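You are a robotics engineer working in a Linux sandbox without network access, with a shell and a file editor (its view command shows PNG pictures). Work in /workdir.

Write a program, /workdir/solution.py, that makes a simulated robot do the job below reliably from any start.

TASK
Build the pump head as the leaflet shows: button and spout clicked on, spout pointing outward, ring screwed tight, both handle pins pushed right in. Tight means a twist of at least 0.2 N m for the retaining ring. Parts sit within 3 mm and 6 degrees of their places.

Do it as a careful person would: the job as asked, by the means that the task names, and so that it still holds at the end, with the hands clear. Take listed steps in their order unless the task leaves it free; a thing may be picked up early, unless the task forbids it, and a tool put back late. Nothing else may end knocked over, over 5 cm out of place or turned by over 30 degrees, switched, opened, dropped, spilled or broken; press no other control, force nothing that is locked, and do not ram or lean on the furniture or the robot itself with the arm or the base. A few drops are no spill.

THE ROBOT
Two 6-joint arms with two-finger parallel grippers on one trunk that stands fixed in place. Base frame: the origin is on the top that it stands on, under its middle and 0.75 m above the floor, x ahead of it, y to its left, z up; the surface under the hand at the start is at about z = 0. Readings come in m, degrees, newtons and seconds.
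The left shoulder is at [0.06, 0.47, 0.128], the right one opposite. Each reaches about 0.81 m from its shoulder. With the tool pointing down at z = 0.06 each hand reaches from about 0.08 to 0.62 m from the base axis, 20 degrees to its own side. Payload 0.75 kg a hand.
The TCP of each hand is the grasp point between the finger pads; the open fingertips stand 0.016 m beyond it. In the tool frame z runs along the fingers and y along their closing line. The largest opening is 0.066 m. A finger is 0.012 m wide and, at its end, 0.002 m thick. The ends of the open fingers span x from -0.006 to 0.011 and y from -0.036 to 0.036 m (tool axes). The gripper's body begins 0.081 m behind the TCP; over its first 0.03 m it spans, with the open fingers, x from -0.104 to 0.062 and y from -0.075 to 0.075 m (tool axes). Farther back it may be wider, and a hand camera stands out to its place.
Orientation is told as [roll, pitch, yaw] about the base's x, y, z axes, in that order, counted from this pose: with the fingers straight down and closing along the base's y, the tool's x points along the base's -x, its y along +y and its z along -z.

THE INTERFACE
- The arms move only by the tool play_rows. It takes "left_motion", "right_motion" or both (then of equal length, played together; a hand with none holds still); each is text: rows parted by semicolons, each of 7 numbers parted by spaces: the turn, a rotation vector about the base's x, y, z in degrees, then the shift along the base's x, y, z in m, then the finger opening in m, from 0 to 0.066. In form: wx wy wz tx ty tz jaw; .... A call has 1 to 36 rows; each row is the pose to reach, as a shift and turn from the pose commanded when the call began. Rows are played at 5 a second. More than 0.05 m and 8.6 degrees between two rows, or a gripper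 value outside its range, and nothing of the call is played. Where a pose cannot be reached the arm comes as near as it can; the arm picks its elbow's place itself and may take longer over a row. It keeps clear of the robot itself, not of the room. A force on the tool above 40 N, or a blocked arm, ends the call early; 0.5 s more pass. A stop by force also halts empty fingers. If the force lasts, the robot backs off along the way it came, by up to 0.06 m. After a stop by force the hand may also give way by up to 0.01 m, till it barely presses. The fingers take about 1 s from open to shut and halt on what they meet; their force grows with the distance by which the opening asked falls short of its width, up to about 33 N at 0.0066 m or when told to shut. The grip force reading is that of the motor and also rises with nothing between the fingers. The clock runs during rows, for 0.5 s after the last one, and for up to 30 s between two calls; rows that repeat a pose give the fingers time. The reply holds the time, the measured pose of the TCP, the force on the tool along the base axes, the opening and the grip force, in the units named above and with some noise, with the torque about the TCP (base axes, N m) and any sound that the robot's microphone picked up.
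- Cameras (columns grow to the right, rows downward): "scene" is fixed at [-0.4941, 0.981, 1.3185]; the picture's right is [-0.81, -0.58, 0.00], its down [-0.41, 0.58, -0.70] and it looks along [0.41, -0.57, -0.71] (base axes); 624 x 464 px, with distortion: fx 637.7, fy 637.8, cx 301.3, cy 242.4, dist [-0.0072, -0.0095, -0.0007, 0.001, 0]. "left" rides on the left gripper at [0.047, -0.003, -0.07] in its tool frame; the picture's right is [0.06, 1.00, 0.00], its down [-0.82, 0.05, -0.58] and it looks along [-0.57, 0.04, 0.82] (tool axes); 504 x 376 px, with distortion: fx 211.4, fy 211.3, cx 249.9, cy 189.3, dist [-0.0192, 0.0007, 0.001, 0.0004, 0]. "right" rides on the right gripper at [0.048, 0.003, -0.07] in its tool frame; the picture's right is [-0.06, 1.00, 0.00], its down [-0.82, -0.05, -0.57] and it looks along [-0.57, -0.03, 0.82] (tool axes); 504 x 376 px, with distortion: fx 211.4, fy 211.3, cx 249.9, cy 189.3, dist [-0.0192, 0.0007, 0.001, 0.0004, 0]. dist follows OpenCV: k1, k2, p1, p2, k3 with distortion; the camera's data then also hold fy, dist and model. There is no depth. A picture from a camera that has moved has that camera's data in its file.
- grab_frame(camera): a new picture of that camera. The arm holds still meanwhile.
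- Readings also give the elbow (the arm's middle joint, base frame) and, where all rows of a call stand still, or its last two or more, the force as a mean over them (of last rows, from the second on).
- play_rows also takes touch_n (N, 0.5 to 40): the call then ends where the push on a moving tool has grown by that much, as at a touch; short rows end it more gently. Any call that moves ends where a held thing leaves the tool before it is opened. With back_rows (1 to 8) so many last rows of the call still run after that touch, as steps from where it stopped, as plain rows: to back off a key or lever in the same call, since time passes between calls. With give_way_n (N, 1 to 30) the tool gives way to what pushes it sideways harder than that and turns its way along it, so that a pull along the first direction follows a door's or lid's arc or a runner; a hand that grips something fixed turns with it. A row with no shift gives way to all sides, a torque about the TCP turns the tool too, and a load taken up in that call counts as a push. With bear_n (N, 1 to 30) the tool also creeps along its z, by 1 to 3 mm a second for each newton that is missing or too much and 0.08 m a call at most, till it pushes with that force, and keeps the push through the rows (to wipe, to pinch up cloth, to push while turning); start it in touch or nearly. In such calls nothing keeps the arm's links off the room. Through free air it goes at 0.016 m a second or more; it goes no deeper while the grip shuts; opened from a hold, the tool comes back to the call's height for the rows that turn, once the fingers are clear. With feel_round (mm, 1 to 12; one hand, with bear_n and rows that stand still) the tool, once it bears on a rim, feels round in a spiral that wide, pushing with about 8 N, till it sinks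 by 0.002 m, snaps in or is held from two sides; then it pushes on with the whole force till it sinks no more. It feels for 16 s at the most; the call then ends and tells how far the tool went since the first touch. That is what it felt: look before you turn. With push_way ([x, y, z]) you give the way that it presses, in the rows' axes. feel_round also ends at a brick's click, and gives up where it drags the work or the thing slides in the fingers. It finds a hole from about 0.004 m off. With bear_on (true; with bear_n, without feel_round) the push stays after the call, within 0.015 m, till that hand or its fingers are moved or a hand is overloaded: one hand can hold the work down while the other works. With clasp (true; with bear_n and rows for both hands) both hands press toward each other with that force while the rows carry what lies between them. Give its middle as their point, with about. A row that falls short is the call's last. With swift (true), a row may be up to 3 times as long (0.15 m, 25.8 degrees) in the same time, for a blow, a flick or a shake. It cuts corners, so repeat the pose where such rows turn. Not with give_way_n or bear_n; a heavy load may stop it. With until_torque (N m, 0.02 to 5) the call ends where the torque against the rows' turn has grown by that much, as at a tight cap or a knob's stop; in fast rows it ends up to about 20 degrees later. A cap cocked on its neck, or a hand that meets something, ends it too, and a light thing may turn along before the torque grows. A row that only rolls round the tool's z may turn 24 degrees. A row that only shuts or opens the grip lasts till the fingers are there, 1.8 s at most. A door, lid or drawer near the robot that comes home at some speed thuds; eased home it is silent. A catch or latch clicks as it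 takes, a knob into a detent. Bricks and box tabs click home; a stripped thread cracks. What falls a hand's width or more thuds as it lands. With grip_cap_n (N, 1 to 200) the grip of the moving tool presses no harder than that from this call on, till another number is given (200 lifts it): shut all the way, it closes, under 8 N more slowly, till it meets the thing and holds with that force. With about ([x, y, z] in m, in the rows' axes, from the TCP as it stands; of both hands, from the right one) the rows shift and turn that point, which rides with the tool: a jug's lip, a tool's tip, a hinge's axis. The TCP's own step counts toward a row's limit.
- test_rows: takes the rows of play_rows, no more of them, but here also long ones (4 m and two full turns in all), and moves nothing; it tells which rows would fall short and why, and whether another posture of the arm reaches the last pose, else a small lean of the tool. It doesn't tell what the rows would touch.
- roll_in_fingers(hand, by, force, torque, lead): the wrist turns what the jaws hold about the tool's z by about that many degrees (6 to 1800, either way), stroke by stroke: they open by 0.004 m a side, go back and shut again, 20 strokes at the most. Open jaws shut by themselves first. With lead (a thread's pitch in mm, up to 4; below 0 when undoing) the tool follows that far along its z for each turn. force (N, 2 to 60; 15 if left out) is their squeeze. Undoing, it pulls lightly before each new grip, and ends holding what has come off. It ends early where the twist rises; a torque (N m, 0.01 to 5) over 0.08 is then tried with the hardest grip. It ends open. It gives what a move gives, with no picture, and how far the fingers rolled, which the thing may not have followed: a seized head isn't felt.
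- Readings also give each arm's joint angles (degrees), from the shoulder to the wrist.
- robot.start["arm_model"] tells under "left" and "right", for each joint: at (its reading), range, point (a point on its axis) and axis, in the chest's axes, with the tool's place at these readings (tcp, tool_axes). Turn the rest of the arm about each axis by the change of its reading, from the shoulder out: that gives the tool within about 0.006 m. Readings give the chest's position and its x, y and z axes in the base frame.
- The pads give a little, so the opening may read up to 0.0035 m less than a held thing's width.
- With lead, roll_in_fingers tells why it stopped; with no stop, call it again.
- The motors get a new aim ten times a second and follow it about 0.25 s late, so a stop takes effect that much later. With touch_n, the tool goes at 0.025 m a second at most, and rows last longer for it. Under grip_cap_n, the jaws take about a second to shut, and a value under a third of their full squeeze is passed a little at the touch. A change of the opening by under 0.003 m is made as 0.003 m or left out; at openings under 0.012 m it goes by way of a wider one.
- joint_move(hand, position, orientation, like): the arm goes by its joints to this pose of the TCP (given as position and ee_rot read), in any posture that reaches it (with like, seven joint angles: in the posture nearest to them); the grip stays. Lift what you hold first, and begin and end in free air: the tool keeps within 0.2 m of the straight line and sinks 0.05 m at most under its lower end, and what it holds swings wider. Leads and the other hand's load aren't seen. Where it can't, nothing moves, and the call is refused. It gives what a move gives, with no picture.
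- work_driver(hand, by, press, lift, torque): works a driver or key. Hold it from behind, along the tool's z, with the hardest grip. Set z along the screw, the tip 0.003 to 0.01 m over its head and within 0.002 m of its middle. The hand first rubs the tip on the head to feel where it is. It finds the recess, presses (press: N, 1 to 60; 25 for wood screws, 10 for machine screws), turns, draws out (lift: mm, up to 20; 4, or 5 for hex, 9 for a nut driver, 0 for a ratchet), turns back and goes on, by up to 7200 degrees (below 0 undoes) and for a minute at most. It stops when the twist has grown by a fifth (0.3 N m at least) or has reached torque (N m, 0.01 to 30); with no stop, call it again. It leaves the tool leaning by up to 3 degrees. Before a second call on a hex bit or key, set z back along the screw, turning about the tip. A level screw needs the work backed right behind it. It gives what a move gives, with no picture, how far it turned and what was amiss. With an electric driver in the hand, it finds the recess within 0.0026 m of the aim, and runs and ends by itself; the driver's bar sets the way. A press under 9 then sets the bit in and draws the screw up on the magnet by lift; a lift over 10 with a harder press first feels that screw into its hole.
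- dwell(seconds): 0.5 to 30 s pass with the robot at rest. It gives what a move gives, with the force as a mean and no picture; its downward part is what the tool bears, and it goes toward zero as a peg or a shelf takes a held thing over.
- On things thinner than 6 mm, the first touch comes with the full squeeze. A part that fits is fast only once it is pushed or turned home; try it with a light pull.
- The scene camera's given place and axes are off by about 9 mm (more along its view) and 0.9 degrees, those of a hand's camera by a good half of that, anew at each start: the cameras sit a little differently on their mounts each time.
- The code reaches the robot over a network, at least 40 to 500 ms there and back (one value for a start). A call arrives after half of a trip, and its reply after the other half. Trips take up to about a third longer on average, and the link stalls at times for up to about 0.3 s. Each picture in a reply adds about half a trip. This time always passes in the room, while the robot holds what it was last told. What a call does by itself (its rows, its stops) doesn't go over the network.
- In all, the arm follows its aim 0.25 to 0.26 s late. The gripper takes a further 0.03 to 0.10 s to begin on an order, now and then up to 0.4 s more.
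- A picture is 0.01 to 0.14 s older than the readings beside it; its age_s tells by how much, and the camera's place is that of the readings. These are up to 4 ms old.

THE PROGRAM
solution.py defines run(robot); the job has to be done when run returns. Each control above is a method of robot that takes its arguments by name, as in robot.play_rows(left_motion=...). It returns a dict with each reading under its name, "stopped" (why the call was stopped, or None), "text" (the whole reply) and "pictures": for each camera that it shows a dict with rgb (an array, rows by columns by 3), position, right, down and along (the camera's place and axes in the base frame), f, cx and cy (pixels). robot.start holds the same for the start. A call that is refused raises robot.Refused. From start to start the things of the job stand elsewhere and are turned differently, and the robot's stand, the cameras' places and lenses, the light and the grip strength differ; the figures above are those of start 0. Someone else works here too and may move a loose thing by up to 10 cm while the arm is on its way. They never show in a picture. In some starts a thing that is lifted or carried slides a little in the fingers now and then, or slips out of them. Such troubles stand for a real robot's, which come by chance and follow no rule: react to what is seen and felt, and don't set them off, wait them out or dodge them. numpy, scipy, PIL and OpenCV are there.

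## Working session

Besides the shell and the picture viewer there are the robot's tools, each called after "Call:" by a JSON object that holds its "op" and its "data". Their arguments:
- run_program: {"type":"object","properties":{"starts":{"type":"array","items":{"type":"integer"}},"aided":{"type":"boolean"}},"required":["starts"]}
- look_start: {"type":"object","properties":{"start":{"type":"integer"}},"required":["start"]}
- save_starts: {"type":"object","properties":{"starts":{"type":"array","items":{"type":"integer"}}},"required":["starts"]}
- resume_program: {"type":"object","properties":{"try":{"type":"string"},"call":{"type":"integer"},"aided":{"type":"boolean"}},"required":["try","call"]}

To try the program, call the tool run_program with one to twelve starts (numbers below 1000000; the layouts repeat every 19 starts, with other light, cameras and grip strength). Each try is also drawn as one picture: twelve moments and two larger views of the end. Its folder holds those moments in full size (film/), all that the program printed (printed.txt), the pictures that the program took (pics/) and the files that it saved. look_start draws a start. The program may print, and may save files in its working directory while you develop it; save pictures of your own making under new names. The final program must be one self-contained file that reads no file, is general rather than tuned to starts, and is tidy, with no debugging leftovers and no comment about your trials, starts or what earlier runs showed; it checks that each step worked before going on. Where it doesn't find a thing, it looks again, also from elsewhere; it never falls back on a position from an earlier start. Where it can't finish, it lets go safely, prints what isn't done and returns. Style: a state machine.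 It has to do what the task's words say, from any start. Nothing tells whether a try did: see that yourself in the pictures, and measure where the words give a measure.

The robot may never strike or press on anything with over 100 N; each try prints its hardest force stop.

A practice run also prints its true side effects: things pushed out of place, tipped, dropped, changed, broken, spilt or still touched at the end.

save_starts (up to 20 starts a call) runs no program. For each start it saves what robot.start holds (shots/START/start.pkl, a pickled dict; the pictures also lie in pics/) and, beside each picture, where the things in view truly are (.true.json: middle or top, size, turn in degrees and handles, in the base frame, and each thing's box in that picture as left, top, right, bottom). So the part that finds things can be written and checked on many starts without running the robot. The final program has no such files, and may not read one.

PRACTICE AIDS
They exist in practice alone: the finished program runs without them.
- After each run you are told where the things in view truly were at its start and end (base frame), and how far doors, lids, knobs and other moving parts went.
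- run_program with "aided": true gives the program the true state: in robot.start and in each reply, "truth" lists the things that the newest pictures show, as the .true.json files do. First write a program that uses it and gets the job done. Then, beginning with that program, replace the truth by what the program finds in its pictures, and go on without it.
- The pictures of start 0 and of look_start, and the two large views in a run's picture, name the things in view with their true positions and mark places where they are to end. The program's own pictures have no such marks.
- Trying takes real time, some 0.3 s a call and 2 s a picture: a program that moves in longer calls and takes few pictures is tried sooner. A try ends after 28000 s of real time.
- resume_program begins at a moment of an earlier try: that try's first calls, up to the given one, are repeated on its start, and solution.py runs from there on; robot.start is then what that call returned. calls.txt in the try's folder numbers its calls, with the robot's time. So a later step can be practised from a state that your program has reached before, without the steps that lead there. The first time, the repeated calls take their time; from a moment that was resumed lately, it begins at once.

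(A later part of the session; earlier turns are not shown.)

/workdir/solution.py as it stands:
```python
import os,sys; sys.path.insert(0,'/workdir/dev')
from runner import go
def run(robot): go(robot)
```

Call:
{"op": "run_program", "data": {"starts": [109,110,111,113,115,117,121,128,129,130], "aided": true}}

```text
start 109: the program ran to its end; ended at 1210 s after 705 calls; force stops 0; side effects: none; picture: runs/050_start109/film.png
truly, at the start (base frame, m): pump housing middle [0.309, 0.034, 0.027], turned 53.0 degrees; air valve middle [0.306, -0.115, 0.017], turned -114.0 degrees; pump spring middle [0.433, 0.002, 0.017], turned 103.0 degrees; pump bellows middle [0.108, -0.075, 0.023], turned -18.0 degrees; carrying handle middle [0.34, -0.248, 0.008], turned -61.0 degrees; handle pin middle [0.366, 0.246, 0.016], turned 93.0 degrees; handle pin middle [0.366, 0.171, 0.016], turned 93.0 degrees; pump button middle [0.165, -0.283, 0.009], turned -174.0 degrees; retaining ring middle [0.194, -0.388, 0.01], turned -14.0 degrees; pouring spout middle [0.197, 0.282, 0.007], turned -158.0 degrees; leaflet middle [0.619, 0.047, 0.133], turned -91.0 degrees
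truly, at the end (base frame, m): pump housing middle [0.274, -0.003, 0.027], turned 90.0 degrees; carrying handle middle [0.24, -0.003, 0.036], turned 90.0 degrees; handle pin middle [0.273, 0.045, 0.035], turned -86.0 degrees; pump button middle [0.274, -0.002, 0.067], turned 3.0 degrees; retaining ring middle [0.273, -0.003, 0.056], turned 122.0 degrees; pouring spout middle [0.358, -0.002, 0.037], turned 90.0 degrees
The pump head is built.

start 110: the program ran to its end; ended at 1242 s after 676 calls; force stops 0; side effects: none; picture: runs/050_start110/film.png
truly, at the start (base frame, m): pump housing middle [0.338, 0.028, 0.027], turned -40.0 degrees; air valve middle [0.362, 0.158, 0.009], turned 134.0 degrees; pump spring middle [0.08, 0.149, 0.017], turned -105.0 degrees; pump bellows middle [0.136, 0.026, 0.023], turned 0.0 degrees; carrying handle middle [0.296, -0.166, 0.008], turned -165.0 degrees; handle pin middle [0.316, 0.246, 0.016], turned 93.0 degrees; handle pin middle [0.316, 0.171, 0.016], turned 93.0 degrees; pump button middle [0.145, -0.159, 0.009], turned 37.0 degrees; retaining ring middle [0.242, -0.381, 0.01], turned 129.0 degrees; pouring spout middle [0.221, 0.29, 0.015], turned -104.0 degrees; leaflet middle [0.563, 0.02, 0.133], turned -95.0 degrees
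truly, at the end (base frame, m): pump housing middle [0.253, -0.003, 0.027], turned 90.0 degrees; carrying handle middle [0.219, -0.003, 0.036], turned 90.0 degrees; handle pin middle [0.252, 0.045, 0.035], turned -91.0 degrees; handle pin middle [0.252, -0.051, 0.035], turned 93.0 degrees; pump button middle [0.252, -0.003, 0.067], turned 80.0 degrees; retaining ring middle [0.252, -0.003, 0.056], turned -31.0 degrees; pouring spout middle [0.337, -0.004, 0.037], turned 89.0 degrees; bezel ring middle [0.319, 0.59, 0.006], turned -90.0 degrees
fetch: the fingers closed to 14.7 mm on the valve
The pump head is built.

start 111: the program ran to its end; ended at 1376 s after 710 calls; force stops 0; side effects: none; picture: runs/050_start111/film.png
truly, at the start (base frame, m): pump housing middle [0.21, 0.038, 0.027], turned 77.0 degrees; air valve middle [0.317, 0.199, 0.025], turned 90.0 degrees; pump spring middle [0.364, 0.07, 0.017], turned -65.0 degrees; pump bellows middle [0.432, 0.051, 0.023], turned 37.0 degrees; carrying handle middle [0.408, -0.064, 0.008], turned -100.0 degrees; handle pin middle [0.366, 0.246, 0.016], turned 93.0 degrees; handle pin middle [0.366, 0.171, 0.016], turned 93.0 degrees; pump button middle [0.227, -0.1, 0.009], turned 32.0 degrees; retaining ring middle [0.176, -0.315, 0.01], turned -124.0 degrees; pouring spout middle [0.3, 0.38, 0.007], turned -68.0 degrees; leaflet middle [0.612, 0.083, 0.133], turned -90.0 degrees
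truly, at the end (base frame, m): pump housing middle [0.249, 0.006, 0.027], turned 90.0 degrees; carrying handle middle [0.216, 0.006, 0.036], turned 90.0 degrees; handle pin middle [0.249, 0.054, 0.035], turned -87.0 degrees; handle pin middle [0.249, -0.042, 0.035], turned 95.0 degrees; pump button middle [0.248, 0.006, 0.067], turned 52.0 degrees; retaining ring middle [0.249, 0.006, 0.056], turned -6.0 degrees; pouring spout middle [0.334, 0.005, 0.037], turned 89.0 degrees; bezel ring middle [0.369, 0.59, 0.006], turned -90.0 degrees
fetch: the fingers closed to 16.4 mm on the spout
The pump head is built.

start 113: the program ran to its end; ended at 1232 s after 669 calls; force stops 0; side effects: none; picture: runs/050_start113/film.png
truly, at the start (base frame, m): pump housing middle [0.401, 0.077, 0.027], turned 130.0 degrees; air valve middle [0.115, 0.245, 0.017], turned -129.0 degrees; pump spring middle [0.222, 0.127, 0.017], turned 162.0 degrees; pump bellows middle [0.215, -0.02, 0.023], turned -81.0 degrees; carrying handle middle [0.447, -0.12, 0.008], turned -90.0 degrees; handle pin middle [0.366, 0.296, 0.016], turned 93.0 degrees; handle pin middle [0.366, 0.221, 0.016], turned 93.0 degrees; pump button middle [0.334, -0.135, 0.009], turned 150.0 degrees; retaining ring middle [0.15, -0.142, 0.01], turned 52.0 degrees; pouring spout middle [0.296, 0.35, 0.028], turned -90.0 degrees; leaflet middle [0.62, 0.076, 0.133], turned -89.0 degrees
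truly, at the end (base frame, m): pump housing middle [0.271, 0.0, 0.027], turned 90.0 degrees; carrying handle middle [0.237, 0.0, 0.036], turned 90.0 degrees; handle pin middle [0.27, 0.048, 0.035], turned -175.0 degrees; pump button middle [0.27, -0.001, 0.067], turned 125.0 degrees; retaining ring middle [0.27, 0.0, 0.056], turned -145.0 degrees; pouring spout middle [0.355, 0.0, 0.037], turned 90.0 degrees; bezel ring middle [0.369, 0.64, 0.006], turned -90.0 degrees
The pump head is built.

start 115: the program ran to its end; ended at 1495 s after 712 calls; force stops 0; side effects: none; picture: runs/050_start115/film.png
truly, at the start (base frame, m): pump housing middle [0.363, 0.033, 0.027], turned 8.0 degrees; air valve middle [0.46, 0.136, 0.017], turned 148.0 degrees; pump spring middle [0.472, 0.187, 0.017], turned -45.0 degrees; pump bellows middle [0.179, -0.298, 0.023], turned -104.0 degrees; carrying handle middle [0.375, -0.138, 0.008], turned 86.0 degrees; handle pin middle [0.366, 0.296, 0.016], turned 93.0 degrees; handle pin middle [0.366, 0.221, 0.016], turned 93.0 degrees; pump button middle [0.155, -0.181, 0.009], turned -115.0 degrees; retaining ring middle [0.258, -0.139, 0.01], turned -103.0 degrees; pouring spout middle [0.291, 0.333, 0.015], turned -24.0 degrees; leaflet middle [0.624, 0.007, 0.133], turned -93.0 degrees
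truly, at the end (base frame, m): pump housing middle [0.245, 0.0, 0.027], turned 90.0 degrees; carrying handle middle [0.211, 0.001, 0.036], turned 90.0 degrees; handle pin middle [0.244, -0.047, 0.035], turned 96.0 degrees; handle pin middle [0.244, 0.048, 0.035], turned -88.0 degrees; pump button middle [0.244, 0.0, 0.067], turned -177.0 degrees; retaining ring middle [0.244, 0.0, 0.056], turned 132.0 degrees; pouring spout middle [0.329, 0.0, 0.037], turned 89.0 degrees
fetch: the handle is not where it was
The pump head is built.

start 117: the program ran to its end; ended at 1251 s after 678 calls; force stops 0; side effects: none; picture: runs/050_start117/film.png
truly, at the start (base frame, m): pump housing middle [0.169, 0.063, 0.027], turned 122.0 degrees; air valve middle [0.341, 0.024, 0.017], turned -144.0 degrees; pump spring middle [0.37, 0.257, 0.017], turned -140.0 degrees; pump bellows middle [0.254, -0.103, 0.023], turned 100.0 degrees; carrying handle middle [0.379, -0.249, 0.008], turned -139.0 degrees; handle pin middle [0.266, 0.296, 0.016], turned 93.0 degrees; handle pin middle [0.266, 0.221, 0.016], turned 93.0 degrees; pump button middle [0.091, -0.08, 0.009], turned -75.0 degrees; retaining ring middle [0.122, -0.277, 0.01], turned 13.0 degrees; pouring spout middle [0.224, 0.348, 0.024], turned -101.0 degrees; leaflet middle [0.527, 0.06, 0.133], turned -89.0 degrees
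truly, at the end (base frame, m): pump housing middle [0.251, 0.003, 0.027], turned 90.0 degrees; carrying handle middle [0.217, 0.004, 0.036], turned 90.0 degrees; handle pin middle [0.251, 0.051, 0.035], turned -176.0 degrees; handle pin middle [0.25, -0.044, 0.035], turned 135.0 degrees; pump button middle [0.251, 0.003, 0.067], turned -142.0 degrees; retaining ring middle [0.251, 0.003, 0.056], turned 62.0 degrees; pouring spout middle [0.336, 0.003, 0.037], turned 90.0 degrees; bezel ring middle [0.269, 0.64, 0.006], turned -90.0 degrees; push button middle [0.174, 0.686, 0.008], turned -90.0 degrees; bezel ring middle [0.269, 0.725, 0.006], turned -90.0 degrees
The pump head is built.

start 121: the program ran to its end; ended at 1271 s after 718 calls; force stops 0; side effects: none; picture: runs/050_start121/film.png
truly, at the start (base frame, m): pump housing middle [0.102, -0.154, 0.027], turned 111.0 degrees; air valve middle [0.377, -0.177, 0.017], turned 158.0 degrees; pump spring middle [0.152, 0.081, 0.017], turned -98.0 degrees; pump bellows middle [0.308, -0.487, 0.023], turned -149.0 degrees; carrying handle middle [0.421, -0.294, 0.008], turned 85.0 degrees; handle pin middle [0.366, 0.046, 0.016], turned 93.0 degrees; handle pin middle [0.366, -0.029, 0.016], turned 93.0 degrees; pump button middle [0.303, -0.314, 0.009], turned 144.0 degrees; retaining ring middle [0.216, -0.47, 0.01], turned 77.0 degrees; pouring spout middle [0.328, 0.144, 0.012], turned 39.0 degrees; leaflet middle [0.597, -0.071, 0.133], turned -85.0 degrees; bezel ring middle [0.369, 0.39, 0.006], turned -90.0 degrees
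truly, at the end (base frame, m): pump housing middle [0.311, -0.132, 0.027], turned -37.0 degrees; carrying handle middle [0.331, -0.105, 0.036], turned -37.0 degrees; handle pin middle [0.273, -0.103, 0.035], turned -31.0 degrees; handle pin middle [0.35, -0.16, 0.035], turned 57.0 degrees; pump button middle [0.312, -0.132, 0.067], turned -115.0 degrees; retaining ring middle [0.311, -0.132, 0.056], turned 117.0 degrees; pouring spout middle [0.26, -0.2, 0.037], turned -37.0 degrees; push button middle [0.274, 0.436, 0.008], turned -90.0 degrees; bezel ring middle [0.369, 0.475, 0.006], turned -90.0 degrees; bezel ring middle [0.369, 0.39, 0.006], turned -90.0 degrees
fetch: the handle is not where it was
The pump head is built.

start 128: the program ran to its end; ended at 1451 s after 833 calls; force stops 0; side effects: none; picture: runs/050_start128/film.png
truly, at the start (base frame, m): pump housing middle [0.309, 0.034, 0.027], turned 53.0 degrees; air valve middle [0.306, -0.115, 0.017], turned -114.0 degrees; pump spring middle [0.433, 0.001, 0.017], turned 103.0 degrees; pump bellows middle [0.108, -0.075, 0.023], turned -18.0 degrees; carrying handle middle [0.34, -0.248, 0.008], turned -61.0 degrees; handle pin middle [0.366, 0.246, 0.016], turned 93.0 degrees; handle pin middle [0.366, 0.171, 0.016], turned 93.0 degrees; pump button middle [0.165, -0.283, 0.009], turned -174.0 degrees; retaining ring middle [0.194, -0.388, 0.01], turned -14.0 degrees; pouring spout middle [0.197, 0.282, 0.007], turned -158.0 degrees; leaflet middle [0.619, 0.047, 0.133], turned -91.0 degrees
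truly, at the end (base frame, m): pump housing middle [0.253, -0.002, 0.027], turned 90.0 degrees; carrying handle middle [0.22, -0.001, 0.036], turned 90.0 degrees; handle pin middle [0.253, 0.047, 0.035], turned -175.0 degrees; handle pin middle [0.253, -0.049, 0.035], turned 98.0 degrees; pump button middle [0.253, -0.002, 0.067], turned 1.0 degrees; retaining ring middle [0.253, -0.002, 0.056], turned 89.0 degrees; pouring spout middle [0.338, -0.001, 0.037], turned 91.0 degrees
fetch: the bellows is not where it was
insert: the bellows does not go in
fetch: the right arm cannot reach there
The pump head is built.

start 129: the program ran to its end; ended at 1185 s after 675 calls; force stops 0; side effects: none; picture: runs/050_start129/film.png
truly, at the start (base frame, m): pump housing middle [0.338, 0.028, 0.027], turned -40.0 degrees; air valve middle [0.362, 0.158, 0.009], turned 134.0 degrees; pump spring middle [0.08, 0.149, 0.017], turned -105.0 degrees; pump bellows middle [0.136, 0.026, 0.023], turned 0.0 degrees; carrying handle middle [0.296, -0.166, 0.008], turned -165.0 degrees; handle pin middle [0.316, 0.246, 0.016], turned 93.0 degrees; handle pin middle [0.316, 0.171, 0.016], turned 93.0 degrees; pump button middle [0.145, -0.159, 0.009], turned 37.0 degrees; retaining ring middle [0.242, -0.381, 0.01], turned 129.0 degrees; pouring spout middle [0.221, 0.29, 0.015], turned -104.0 degrees; leaflet middle [0.563, 0.02, 0.133], turned -95.0 degrees
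truly, at the end (base frame, m): pump housing middle [0.253, 0.0, 0.027], turned 90.0 degrees; carrying handle middle [0.22, 0.001, 0.036], turned 90.0 degrees; handle pin middle [0.253, 0.048, 0.035], turned -176.0 degrees; handle pin middle [0.253, -0.047, 0.035], turned 93.0 degrees; pump button middle [0.252, 0.001, 0.067], turned 66.0 degrees; retaining ring middle [0.253, 0.0, 0.056], turned -111.0 degrees; pouring spout middle [0.338, 0.0, 0.037], turned 91.0 degrees
fetch: the fingers closed to 14.4 mm on the valve
The pump head is built.

start 130: the program ran to its end; ended at 1822 s after 816 calls; force stops 0; side effects: none; picture: runs/050_start130/film.png
truly, at the start (base frame, m): pump housing middle [0.21, 0.038, 0.027], turned 77.0 degrees; air valve middle [0.317, 0.199, 0.025], turned 90.0 degrees; pump spring middle [0.364, 0.07, 0.017], turned -65.0 degrees; pump bellows middle [0.432, 0.051, 0.023], turned 37.0 degrees; carrying handle middle [0.408, -0.064, 0.008], turned -100.0 degrees; handle pin middle [0.366, 0.246, 0.016], turned 93.0 degrees; handle pin middle [0.366, 0.171, 0.016], turned 93.0 degrees; pump button middle [0.227, -0.1, 0.009], turned 32.0 degrees; retaining ring middle [0.176, -0.315, 0.01], turned -124.0 degrees; pouring spout middle [0.3, 0.38, 0.007], turned -68.0 degrees; leaflet middle [0.612, 0.083, 0.133], turned -90.0 degrees
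truly, at the end (base frame, m): pump housing middle [0.25, 0.003, 0.027], turned 91.0 degrees; carrying handle middle [0.216, 0.002, 0.036], turned 90.0 degrees; handle pin middle [0.249, 0.05, 0.035], turned -175.0 degrees; handle pin middle [0.25, -0.045, 0.035], turned 95.0 degrees; pump button middle [0.249, 0.003, 0.067], turned 123.0 degrees; retaining ring middle [0.249, 0.003, 0.056], turned -6.0 degrees; pouring spout middle [0.334, 0.003, 0.037], turned 89.0 degrees; bezel ring middle [0.369, 0.59, 0.006], turned -90.0 degrees; push button middle [0.274, 0.636, 0.008], turned -90.0 degrees
insert: the pin does not go in
The pump head is built.
```

```bash
cd /workdir; ls; ls runs | tail -15; wc -l src/*
```

```text
build.py
dev
pics
runs
shots
show_all.py
solution.py
src
start0
v
049_start107
049_start108
049_start95
049_start97
049_start99
050_start109
050_start110
050_start111
050_start113
050_start115
050_start117
050_start121
050_start128
050_start129
050_start130
    18 src/00_head.py
    82 src/10_poses.py
    97 src/20_mesh.py
    74 src/30_models.py
   168 src/40_views.py
   169 src/50_fit.py
   280 src/55_search.py
    67 src/60_kinematics.py
   111 src/65_eye.py
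   253 src/70_arm.py
    88 src/75_grips.py
   318 src/80_bench.py
   240 src/82_plans.py
    96 src/85_hands.py
   201 src/88_fitting.py
   233 src/90_job.py
  2495 total
```

```bash
cd /workdir; cat build.py; diff -r src /tmp/src_050 && echo same
```

```text
import glob,sys
def text(upto='99'): return '\n\n\n'.join(open(f).read().strip('\n') for f in sorted(glob.glob('/workdir/src/*.py')) if f.split('/')[-1][:2]<=upto)+'\n'
if __name__=='__main__':
    open('/workdir/dev/core.py','w').write(text())
    if 'final' in sys.argv: open('/workdir/solution.py','w').write(text())
same
```

```bash
cd /workdir; python3 build.py final; wc solution.py; cd dev; export OMP_NUM_THREADS=1 OPENBLAS_NUM_THREADS=1 PYTHONPATH=.:$PYTHONPATH; python3 lint.py; cat ../src/00_head.py ../src/90_job.py
```

```text
  2525  16199 128782 solution.py
self attrs never set: set()
set but never read: set()
long lines: [] 2526
"""Builds the pump head with two soft arms, guided by their hand cameras.

Poses are 4 x 4 matrices in the base frame, in metres. Models and offsets are written in millimetres.
"""
import collections
import functools
import itertools
import re

import cv2
import numpy as np
from scipy.spatial import cKDTree
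from scipy.spatial.transform import Rotation

MM = 0.001
DEG = np.pi / 180
EX, EY, EZ = np.eye(3)
UNITS = np.repeat([MM, DEG], 3)
# -------------------------------------------------------------------------------------- the state machine

STEPS = ['valve', 'spring', 'bellows', 'button', 'ring', 'screw', 'spout', 'handle', 'pin', 'pin', 'pinch']
WORDS = {'screw': 'the ring is not tight', 'pinch': 'the pins are not pushed right in'}
LEAD, SCREWED = 3.7, 46.5                                    # the ring's travel in a turn, and its height when tight
JAMMED = 9.5                                                 # mm; a pin so far out has not entered its lug
MOST_TROUBLES = 12                                           # for one step


class Job(Fitter):
    """Each state does one thing, checks it and returns the next state. Any trouble leads to the state recover."""

    def __init__(self, robot):
        super().__init__(robot)
        self.steps = list(STEPS)                             # those that are left
        self.troubles, self.tries = collections.Counter(), collections.Counter()      # by the number of steps left
        self.option = self.lookout = None

    def advance(self, state):
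        try:
            return state()
        except Exception as trouble:                         # also a refused call or a reckoning that fails
            print(f'{state.__name__}: {trouble}')
            return self.recover if self.count(self.troubles) < MOST_TROUBLES else self.finish

    def count(self, counter):
        """Counts one more event for the present step; returns how many there were before."""
        counter[len(self.steps)] += 1
        return counter[len(self.steps)] - 1

    def teams(self):
        """The work for which the pump has to stand well now; with a loose ring on it, it cannot be moved."""
        if not self.part:
            return self.pinch_teams()
        return [[self.fittings(self.part)] + [self.screwings()[::9]] * ('screw' in self.steps)]

    def confirm(self, part, views):
        """Ends a part's step if the views show it in a seat."""
        self.measure(part, views)
        seat = self.seat_of(part)
        if seat is None:
            raise Trouble(f'the {part.kind} is not in its seat')
        self.join(part, seat @ shift(z=max(self.off(part, seat)[2], 0) * (part.kind == 'pin')))
        self.steps.pop(0)

    def survey(self):
        self.take_stock()
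        return self.choose

    def choose(self):
        """Decides from the facts what comes next."""
        if not self.steps:
            return self.finish
        self.part = self.thing(self.steps[0])
        if self.pump.lost or self.part and self.part.lost:
            return self.search
        if self.part and not self.holder(self.part):
            slack = 3 if self.part.kind in CLICKING else 1   # what has clicked home must not be pulled at
            if self.seat_of(self.part, slack) is not None:
                return self.check
        return self.screw if self.steps[0] == 'screw' else self.arrange

    def search(self):
        """Looks for a thing that is not where it was: first near there, then all over the bench."""
        thing, hints = self.pump if self.pump.lost else self.part, []
        fallen = thing is self.part and thing.handled        # then it may lie at any tilt, also on the pump
        if fallen:
            hints = [(0.05, self.pump.value @ seat @ shift(z=out))
                     for seat in self.free_seats(thing.kind) for out in (0, *FITS[thing.kind].stages)]
        thing.searches += 1
        if thing.searches % 3:
            views = self.overlook(thing.last_seen, 3)
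            if fallen:
                self.fit(self.pump, views)
                hints += [(0.03, M) for M in perches(thing, views, self.standing())]
            self.locate(thing, views, 0.18, hints)
        if thing.lost:
            for arm in self.arms:
                self.park(arm)
            views = [view for arm in self.free_arms() for view in self.sweep(arm)]
            self.locate(thing, views, 0.4 if thing.handled else np.inf, hints)
        if thing.lost:
            raise Trouble(f'the {thing.kind} is nowhere to be seen')
        self.refit_tray(thing, views)
        seated = fallen and thing.searches < 3 and self.seat_of(thing, 3) is not None
        return self.check if seated else self.choose

    def arrange(self):
        """Moves or turns the pump if the next step is hard to do where it stands, or if it bars the way to the part."""
        loose = self.part and not self.holder(self.part)
        if loose and distance(self.part.value, self.pump.value) < 130 and not self.holds(self.part):
            self.part.lost = self.count(self.troubles) < MOST_TROUBLES and self.shift_pump([[]], np.inf)
            if self.part.lost:
                return self.choose
        elif not (loose and self.on_pump(self.part)):
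            self.shift_pump(self.teams())
        return self.fetch if self.part else self.pinch

    def fetch(self):
        """Gets the next part into a hand that can fit it."""
        _, self.option = self.easiest(self.fittings(self.part))
        if not self.option:
            return self.relay
        route = self.option.route
        if not self.holder(self.part):
            self.take(route.arm.other if route.first else route.arm, self.part, route.first or route.grip)
            return self.fetch
        if route.first:
            self.hand_over(self.part, route)
            return self.fetch
        return self.insert

    def relay(self):
        """Lays a part that cannot be fitted from where it is in an easier place."""
        holds = self.holds(self.part)
        if not holds or self.count(self.troubles) >= MOST_TROUBLES:
            self.part.lost = not self.holder(self.part)
            raise Trouble(f'no grip brings the {self.part.kind} to its place')
        arm = holds[0].arm
        if not arm.load:
            self.take(arm, self.part, holds[0].grip)
        self.set_down(arm, self.free_spot(arm))
        self.fit(self.part, [arm.look()])
        return self.choose

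    def insert(self):
        """Brings the part over the pump, aims it under the other hand's eye and feeds it to its seat."""
        arm, seat, kind = self.option.arm, self.option.seat, self.part.kind
        fit, feed = FITS[kind], {'spout': self.plug, 'handle': self.hook, 'pin': self.thread}.get(kind, self.feed)
        self.park(arm.other)
        self.travel(arm, self.pump.value @ self.option.above)
        self.post(self.option)
        arm.line(self.tool_at(arm, seat, fit.entry + 8), speed=8)
        arm.way_out, clicks = arm.pose(), arm.clicks
        self.watch(arm, drift=1.5)
        for _ in range(5):
            aimed = seat @ spiral(self.count(self.tries))
            arm.line(self.tool_at(arm, aimed, fit.entry + 3), speed=4)
            self.offer(arm, aimed @ shift(z=fit.entry + 2.5), fit.tolerance)
            if feed(arm, aimed, fit.stages) or arm.clicks > clicks:
                break
        else:
            raise Trouble(f'the {kind} does not go in')
        self.part.unfit = kind in CLICKING and not self.press_home(arm, aimed, clicks)
        if self.part.unfit:
            raise Trouble(f'the {kind} does not click')
        if kind == 'handle':
            arm.line(self.tool_at(arm, shift(HANDLE_GAP + 2.5) @ seat, 0.3), speed=3)
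        self.let_go(arm)
        return self.check

    def check(self):
        """Looks whether the released part sits in its seat."""
        arm = self.lookout and self.option.arm
        views = [arm.look(), arm.other.look(self.lookout)] if arm else self.inspect(self.part)
        self.confirm(self.part, views)
        self.lookout = None
        return self.choose

    def screw(self):
        """Turns the ring by one stroke. It is tight once it resists from the start of a stroke."""
        ring, turned = next(t for t in self.fitted if t.kind == 'ring'), self.screw_stroke()
        height = self.fitted[ring][2, 3] / MM - turned * LEAD / 360 if turned > 30 else SCREWED
        self.fitted[ring] = shift(z=max(height, SCREWED))
        self.reshape()
        if turned > 30:
            if self.count(self.tries) >= 5:
                raise Trouble('the ring does not get tight')
            return self.screw
        self.fit(self.pump, self.overlook(self.pump.centre(), 2), 10, None)
        self.steps.pop(0)
        return self.choose

    def pinch(self):
        """Pushes the pins home and looks how deep each of them is."""
        self.pinch_pins(PINCHES if self.count(self.tries) else PINCHES[:-1])
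        for pin in [t for t in self.fitted if t.kind == 'pin']:
            self.single_out(pin)
            self.steps.insert(0, 'pin')
            self.confirm(pin, self.inspect(pin))
        pin, out = max(self.pins_out().items(), key=lambda item: item[1])
        if out > JAMMED and self.tries[len(self.steps)] > 1:
            self.single_out(pin)
            self.steps.insert(0, 'pin')
            pin.unfit = True
        if out > 1.5:
            raise Trouble(f'a pin still stands out by {out:.0f} mm')
        self.steps.pop(0)
        return self.choose

    def recover(self):
        """Takes the hands out of tight places. When troubles pile up, it also finds anew how the pump stands."""
        self.lookout = None
        for arm in self.arms:
            if arm.way_out is not None:
                arm.play(arm.easing())
                if not arm.load:
                    arm.fingers(max(arm.asked, arm.opening + 8))
                arm.leave()
            arm.home(arm.q)
        for arm in self.arms:
            if arm.load and (arm.load is not self.part or arm.load.lost):
                self.unload(arm)
        if self.troubles[len(self.steps)] % 3 == 0 and not self.pump.lost:
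            self.fit(self.pump, self.overlook(self.pump.centre(), 2), 10, None)
        return self.choose

    def finish(self):
        """Sets down what is held, takes the hands clear and tells what is not done."""
        for arm in self.arms:
            try:
                if arm.way_out is not None and not arm.load:
                    self.let_go(arm)
                if arm.load:
                    self.unload(arm)
                self.park(arm)
            except Exception as trouble:
                print(f'finish: {trouble}')
        undone = [WORDS.get(step, f'the {step} is not fitted') for step in self.steps]
        print('Not done: ' + '; '.join(undone) if undone else 'The pump head is built.')


def spiral(tries):
    """How far aside a part is aimed: not at all at first, then at places farther and farther round its seat."""
    pitch = (0.7, 1, 1.3)[tries // 10 % 3]
    return shift(*pitch * np.sqrt(max(tries % 10 - 1, 0)) * turn(EZ, 137.5 * tries)[:2, 0])


def run(robot):
    job = Job(robot)
    state = job.survey
    while state:
        state = job.advance(state)
```

```bash
cd /workdir; cat src/85_hands.py src/88_fitting.py
```

```text
# ------------------------------------------------------------------------------- taking and setting down

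class Hands(Planner):
    """Takes, passes and sets down things."""

    def take(self, arm, thing, grip):
        """Looks at a thing from close by and closes the fingers on it, on the bench or in the other hand."""
        giver, views = self.holder(thing), []
        if not giver:
            self.park(arm.other)
        for back, reach in ((APPROACH, 25), (shift(z=-22), 4)):
            M = thing.value @ grip.tool @ back
            arm.line(M) if views else self.travel(arm, M, grip.wide)
            views.append(arm.look())
            self.fit_offer(giver, views) if giver else self.fit(thing, views, reach)
            if thing.kind in ROUND:                          # no picture tells how it is turned about its axis
                thing.value = thing.value @ turn(EZ, gap(inverse(thing.value) @ M, grip.tool)[5] / DEG)
        M = thing.value @ grip.tool
        if not giver:
            self.refit_tray(thing, views)
        if self.room(thing, grip) < -2:
            raise Trouble(f'there is no room for this grip on the {thing.kind}')
        arm.way_out, thing.handled = M @ shift(z=-35), True
        arm.settle(M @ shift(z=-14), [1.2, 1, 3, 2, 2, 3], tries=3)
        M = M @ shift(z=min(1.5 * thing.misses, 3))
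        arm.line(M, speed=5)
        arm.settle(M, [1, 1, 0.8, 2, 2, 3], tries=4)
        self.grasp(arm, thing, grip)
        miss = gap(inverse(arm.pose()) @ thing.value @ grip.site, grip.held)
        arm.load, arm.grip, arm.way_out, thing.misses = thing, grip, None, 0
        thing.mirages.clear()
        arm.taken = arm.held = nudge(grip.held, miss * [1, 0, 1, 0, 1, 0])
        if giver:
            self.let_go(giver, 6)
        else:
            if thing.kind == 'pin' and self.on_pump(thing):  # its tip may be in a hole
                arm.line(pose(p=22 * MM * thing.value[:3, 2]) @ arm.pose(), speed=3)
            arm.line(shift(z=9 if thing is self.pump else 22) @ arm.pose(), speed=6)
        self.fit_load(arm, arm.look())

    def grasp(self, arm, thing, grip):
        """Shuts the fingers and checks that they meet the thing's width."""
        arm.fingers(0)
        if abs(arm.opening + 1.3 - grip.width) > 3:
            thing.misses += 1
            if thing.misses % 2 == 0:
                thing.mirages.append(thing.centre())
                thing.lost = True
            raise Trouble(f'the fingers closed to {arm.opening:.1f} mm on the {thing.kind}')

    def let_go(self, arm, wider=8):
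        """Opens the fingers and draws them back."""
        if arm.load:
            arm.drop()
        arm.way_out = arm.pose() @ shift(z=-30)
        arm.fingers(arm.opening + 1.5 + wider)
        arm.leave()

    def set_down(self, arm, goal):
        """Stands the load on the mat."""
        self.park(arm.other)
        M = shift(z=9) @ over_mat(goal @ inverse(arm.point()), arm.grip.wide)
        self.travel(arm, M, floor=0 if arm.load is self.pump else 40)
        self.fit_load(arm, arm.look())
        arm.line(over_mat(shift(z=-1.5) @ goal @ inverse(arm.point()), arm.grip.wide), speed=4)
        self.let_go(arm)

    def unload(self, arm):
        """Frees a hand: its load goes to a free spot, or else onto what is right below it."""
        try:
            self.set_down(arm, self.free_spot(arm))
        except Trouble:
            if not arm.load:
                raise
            dots = arm.dots()
            room = np.min(dots[:, 2] - relief(self.standing())[cells(dots)]) / MM
            arm.line(shift(z=min(3 - room, 0)) @ arm.pose(), speed=6)
            self.let_go(arm)

    def shift_pump(self, teams, urge=0):
        """Stands the pump in a better place if that is worth while; returns whether it did."""
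        move = self.pump_move(teams, urge)
        if move:
            arm, grip, goal = move
            self.take(arm, self.pump, grip)
            self.set_down(arm, goal)
            self.fit(self.pump, [arm.look()])
        return move is not None

    def hand_over(self, thing, route):
        """Passes a part to the other hand, which takes it with another grip."""
        giver = route.arm.other
        self.park(route.arm)
        self.travel(giver, route.meeting @ inverse(giver.point()))
        self.fit_load(giver, giver.look())
        self.take(route.arm, thing, route.grip)
# ------------------------------------------------------------------------------------- fitting the parts

PUSHES = 10, 16, 22                                          # N, tried in turn on a part that clicks
PINCHES = 8, 14, 20                                          # N; the last only if the others were not enough
HOOKING = (2.2, 23, -6), (2.2, 15.6, -6), (-1.5, 15.6, -6), (-3, 12.5, -2), (-4, 11, 0)      # aside, out and roll
LAG = 2.4                                                    # mm; a load that lags more than this has met something
CREEP = [0.2, 0.2, 0.2, 0.05, 0.05, 0.05]                    # how far a resting camera may stray from its readings
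TIGHT = 0.25                                                 # N m as read, with the wrist's own friction


class Fitter(Hands):
    """While one hand fits a part, the other looks on from the side."""

    def tool_at(self, arm, seat, out=0):
        """The tool's pose when the load is some millimetres out of a seat."""
        return self.pump.value @ seat @ shift(z=out) @ inverse(arm.point())

    def off(self, thing, seat):
        """How far a thing is from a seat, in mm and degrees along the seat's axes."""
        return gap(inverse(self.pump.value @ seat) @ thing.value, np.eye(4)) / UNITS

    def post(self, option):
        """Posts the other hand to watch the load go to its seat; on its way it checks the pump's place."""
        arm, watcher = option.arm, option.arm.other
        for height in (SAFE_HEIGHT, 0):
            _, M = self.lookout_for(option)
            if M is None:
                raise Trouble(f'the {watcher.name} hand finds no place to look on')
            q = watcher.raised(M, height)
            self.travel(watcher, M if q is None else watcher.tool(q), OPEN)
            self.fit(self.pump, [watcher.look()], 25, turns=range(-6, 7, 2))
        self.lookout = None
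        self.watch(arm, drift=6)

    def watch(self, arm, drift=0.5, free=True):
        """Finds the load and the pump in the pictures of both hands at once, as the working arm's joints have them.

        The arm's reckoning may have drifted by some millimetres since the last time. Only a load that is free
        of the pump is seen well enough to tell whether it has slipped."""
        own, far = arm.look(), arm.other.look(self.lookout)
        pump, reckoned, load = self.pump, own.camera.value, LoadFit(arm, own, [own, far])
        mouth = apply(self.option.seat, FITS[self.part.kind].entry * MM * EZ)

        def nearness(points, contour):
            return 1 + 5 * ramp(np.linalg.norm(points - mouth, axis=1) / MM, 25, 8)

        arm.other.cover(far)
        fixture = [Sight(view, pump.shape, pump, choose=nearness, most=2 * MOST) for view in (far, own)]
        fingers = arm.hand_sights(far, own.camera)
        sights = fixture + load.sights + fingers
        if self.lookout:
            ties = [tie(pump, pump.value, [3, 3, 0.1, 0.05, 0.05, 2]), tie(far.camera, far.camera.value, CREEP)]
        else:
            ties = [pump.resting(), tie(far.camera, far.camera.value, [1, 1, 3, 0.7, 0.7, 0.7])]
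            slide(load.sights + fixture + fingers, [load.site.value], grid(*[(9, 1.5)] * 3) * MM, [own.camera], 2)
        ties.append(tie(own.camera, own.camera.value, np.repeat([drift, 0.1 + drift / 10], 3)))
        adjust(sights, ties + [load.tie(SNUG)])
        improve(sights, ties + [load.tie(SNUG)], lambda: slide(
            sights, [pump.spun(a) for a in range(-6, 7, 2)], grid((8, 1), (8, 1), (0, 1)) * MM), 0.03, fixture)
        slipped = free and improve(sights, ties + [load.tie(SLIPPED)], lambda: load.search(sights), 0.03, load.sights)
        if mean_score(fixture) < 0.22:
            raise Lost(pump)
        load.take_over(slipped)
        for node in (pump, far.camera, own.camera):
            node.value = reckoned @ inverse(own.camera.value) @ node.value
        self.lookout = Node(far.camera.value @ inverse(arm.other.camera(far.q)))
        return own, far

    def offer(self, arm, seat, tolerance):
        """Holds the load at a pose in the housing's frame, till the pictures agree."""
        for _ in range(4):
            arm.settle(self.pump.value @ seat, tolerance, arm.point())
            self.watch(arm)
            if (abs(self.off(arm.load, seat)) < 1.3 * np.array(tolerance)).all():
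                return

    def feed(self, arm, seat, stages, lag=LAG):
        """Feeds the load toward its seat, stage by stage; returns whether it followed to the last."""
        for out in stages:
            arm.line(self.tool_at(arm, seat, out), speed=2.5)
            self.watch(arm, free=False)
            if self.off(arm.load, seat)[2] > out + lag:
                return False
        return True

    def plug(self, arm, seat, stages):
        """Feeds the spout till it rests on its catch, and looks whether it still points outward: the click locks it."""
        if not self.feed(arm, seat, stages):
            return False
        arm.line(self.tool_at(arm, seat), speed=2)
        self.watch(arm)
        return (abs(self.off(arm.load, seat)) < [3, 3, 5, 6, 6, 3.2]).all()

    def hook(self, arm, seat, stages):
        """Feeds the handle, which fits closely round two lugs.

        One end goes down beside its lug and draws it along, which brings the other lug clear of the other end."""
        for aside, out, roll in HOOKING:
            arm.line(self.tool_at(arm, seat @ shift(0, aside, out) @ turn(EX, roll)), speed=2.5)
        self.watch(arm, free=False)
        return self.off(arm.load, seat)[2] < out + LAG and self.feed(arm, seat, stages)

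    def thread(self, arm, seat, stages):
        """Feeds a pin into the handle. If it then misses the hole in the lug, it draws the handle toward its stop."""
        if not self.feed(arm, seat, stages[:-1]):
            return False
        for drawn in (0, 2, 4):
            if drawn:
                self.feed(arm, shift(drawn) @ seat, stages[-2:-1])
            if self.feed(arm, seat, stages[-1:], 4):
                break
        return True

    def press_home(self, arm, seat, clicks):
        """Pushes the load harder and harder till it clicks; returns whether it did."""
        arm.line(self.tool_at(arm, seat), speed=2)
        for force in PUSHES:
            if arm.clicks == clicks:
                arm.play(arm.pushing(-force * EZ, arm.point()))
        arm.play(arm.easing())
        return arm.clicks > clicks

    def measure(self, part, views):
        """Finds a released part in or over the nearest free seat; raises Lost if it is not there."""
        self.fit(self.pump, views, *((5, [0]) if self.lookout else (15, (0, -3, 3))))
        goal = min(self.pump.value @ self.free_seats(part.kind), key=lambda M: distance(M, part.value))
        sights, half = sights_of(part, views, [self.pump]), min(FITS[part.kind].entry, 24) / 2
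        if sights:
            poses = [goal @ turn(EZ, a) for a in ([0] if part.kind in ROUND else range(-6, 7, 2))]
            slide(sights, poses, (grid((1, 1), (1, 1), (half + 1, 1)) + (half - 1) * EZ) * MM @ goal[:3, :3].T)
            adjust(sights, [tie(part, part.value, [1.5, 1.5, 1.5, 3, 3, 3])])
        if not shown(part, sights):
            raise Lost(part)

    def screw_stroke(self):
        """Takes the ring from above and turns it till it resists or the wrist ends; returns how far it turned freely.

        Pressing down keeps the housing from turning on the mat before the ring is tight."""
        def cost(option):
            arm, M = option.arm, self.pump.value @ option.tool
            return arm.strain(M) + np.nan_to_num(abs(arm.side * arm.readings(M)[0][5] / DEG - 160)) / 5

        _, arm, grip, *_ = min(self.screwings(), key=cost)
        self.park(arm.other)
        M = self.pump.value @ grip.tool
        self.travel(arm, M @ shift(z=-35), OPEN)
        self.fit(self.pump, [arm.look()], 20, None)
        M = pose(M[:3, :3], apply(self.pump.value, grip.tool[:3, 3]))
        arm.way_out = M @ shift(z=-30)
        arm.line(M @ shift(z=-16))
        arm.settle(M @ shift(z=-14), [1, 1, 3, 1, 1, 10], tries=3)
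        arm.line(M, speed=5)
        arm.settle(M, [0.6, 0.6, 1, 0.5, 0.5, 10])
        self.grasp(arm, self.pump, grip)
        arm.play(arm.pushing(-min(0.8 * arm.squeeze, 24) * EZ, np.eye(4)))
        twists = []
        while arm.side * arm.aim[5] > -135 * DEG and sum(twist > TIGHT for twist in twists[-2:]) < 2:
            arm.play([arm.aim - np.r_[np.zeros(5), arm.side * a * DEG] for a in (6, 12, 18, 24, 30, 30)])
            twists.append(arm.torque[2])
        arm.play(arm.easing())
        self.let_go(arm)
        return 30 * sum(twist <= TIGHT for twist in twists)

    def pinch_teams(self):
        seats = FITS['pin'].seats
        return [[self.pokings(arm, seat) for arm, seat in zip(self.arms, order)] for order in (seats, seats[::-1])]

    def pins_out(self, seats=FITS['pin'].seats):
        """How far each fitted pin stands out of the nearest of some seats."""
        return {pin: min(distance(M, seat) for seat in seats) for pin, M in self.fitted.items() if pin.kind == 'pin'}

    def pinch_pins(self, forces):
        """Pushes both pins in at once with the fingertips of both hands, so that each hand backs the other."""
        pokes = min(([self.easiest(role) for role in team] for team in self.pinch_teams()),
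                    key=lambda team: sum(map(first, team)))
        if any(poke is None for _, poke in pokes):
            raise Trouble('the pins cannot be reached from both sides')
        (left, right), pokes = self.arms, [poke for _, poke in pokes]

        def tool(poke, before, home=False):
            """The tool's pose some millimetres before a pin's head, where that is now or where it belongs."""
            out = 0 if home else min(self.pins_out([poke.seat]).values())
            return self.pump.value @ pose(p=poke.seat[:3, 2] * (out + before) * MM) @ poke.tool

        self.park(right)
        for arm, poke in zip(self.arms, pokes):
            M = pose(tool(poke, 0)[:3, :3], self.pump.centre()) @ shift(z=-120)
            self.travel(arm, arm.tool(arm.raised(M, 0)), OPEN)
            self.fit(self.pump, [arm.look()], 20 if arm is left else 10, (0, -3, 3))
            self.travel(arm, tool(poke, 20) @ shift(z=-15), 0, floor=0)
            arm.way_out = arm.pose()
            arm.line(tool(poke, 7))
            arm.settle(tool(poke, 3), [1, 1, 1, 3, 3, 3])
        for home, poke in itertools.product((False, True), pokes):
            poke.arm.line(tool(poke, -1, home), speed=2)
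        for force in forces:
            aims = [poke.arm.pushing(-force * (self.pump.value @ poke.seat)[:3, 2], poke.grip.site) for poke in pokes]
            left.play(aims[0], others=aims[1])
        left.play(left.easing(), others=right.easing())
        for arm in self.arms:
            arm.leave()
```

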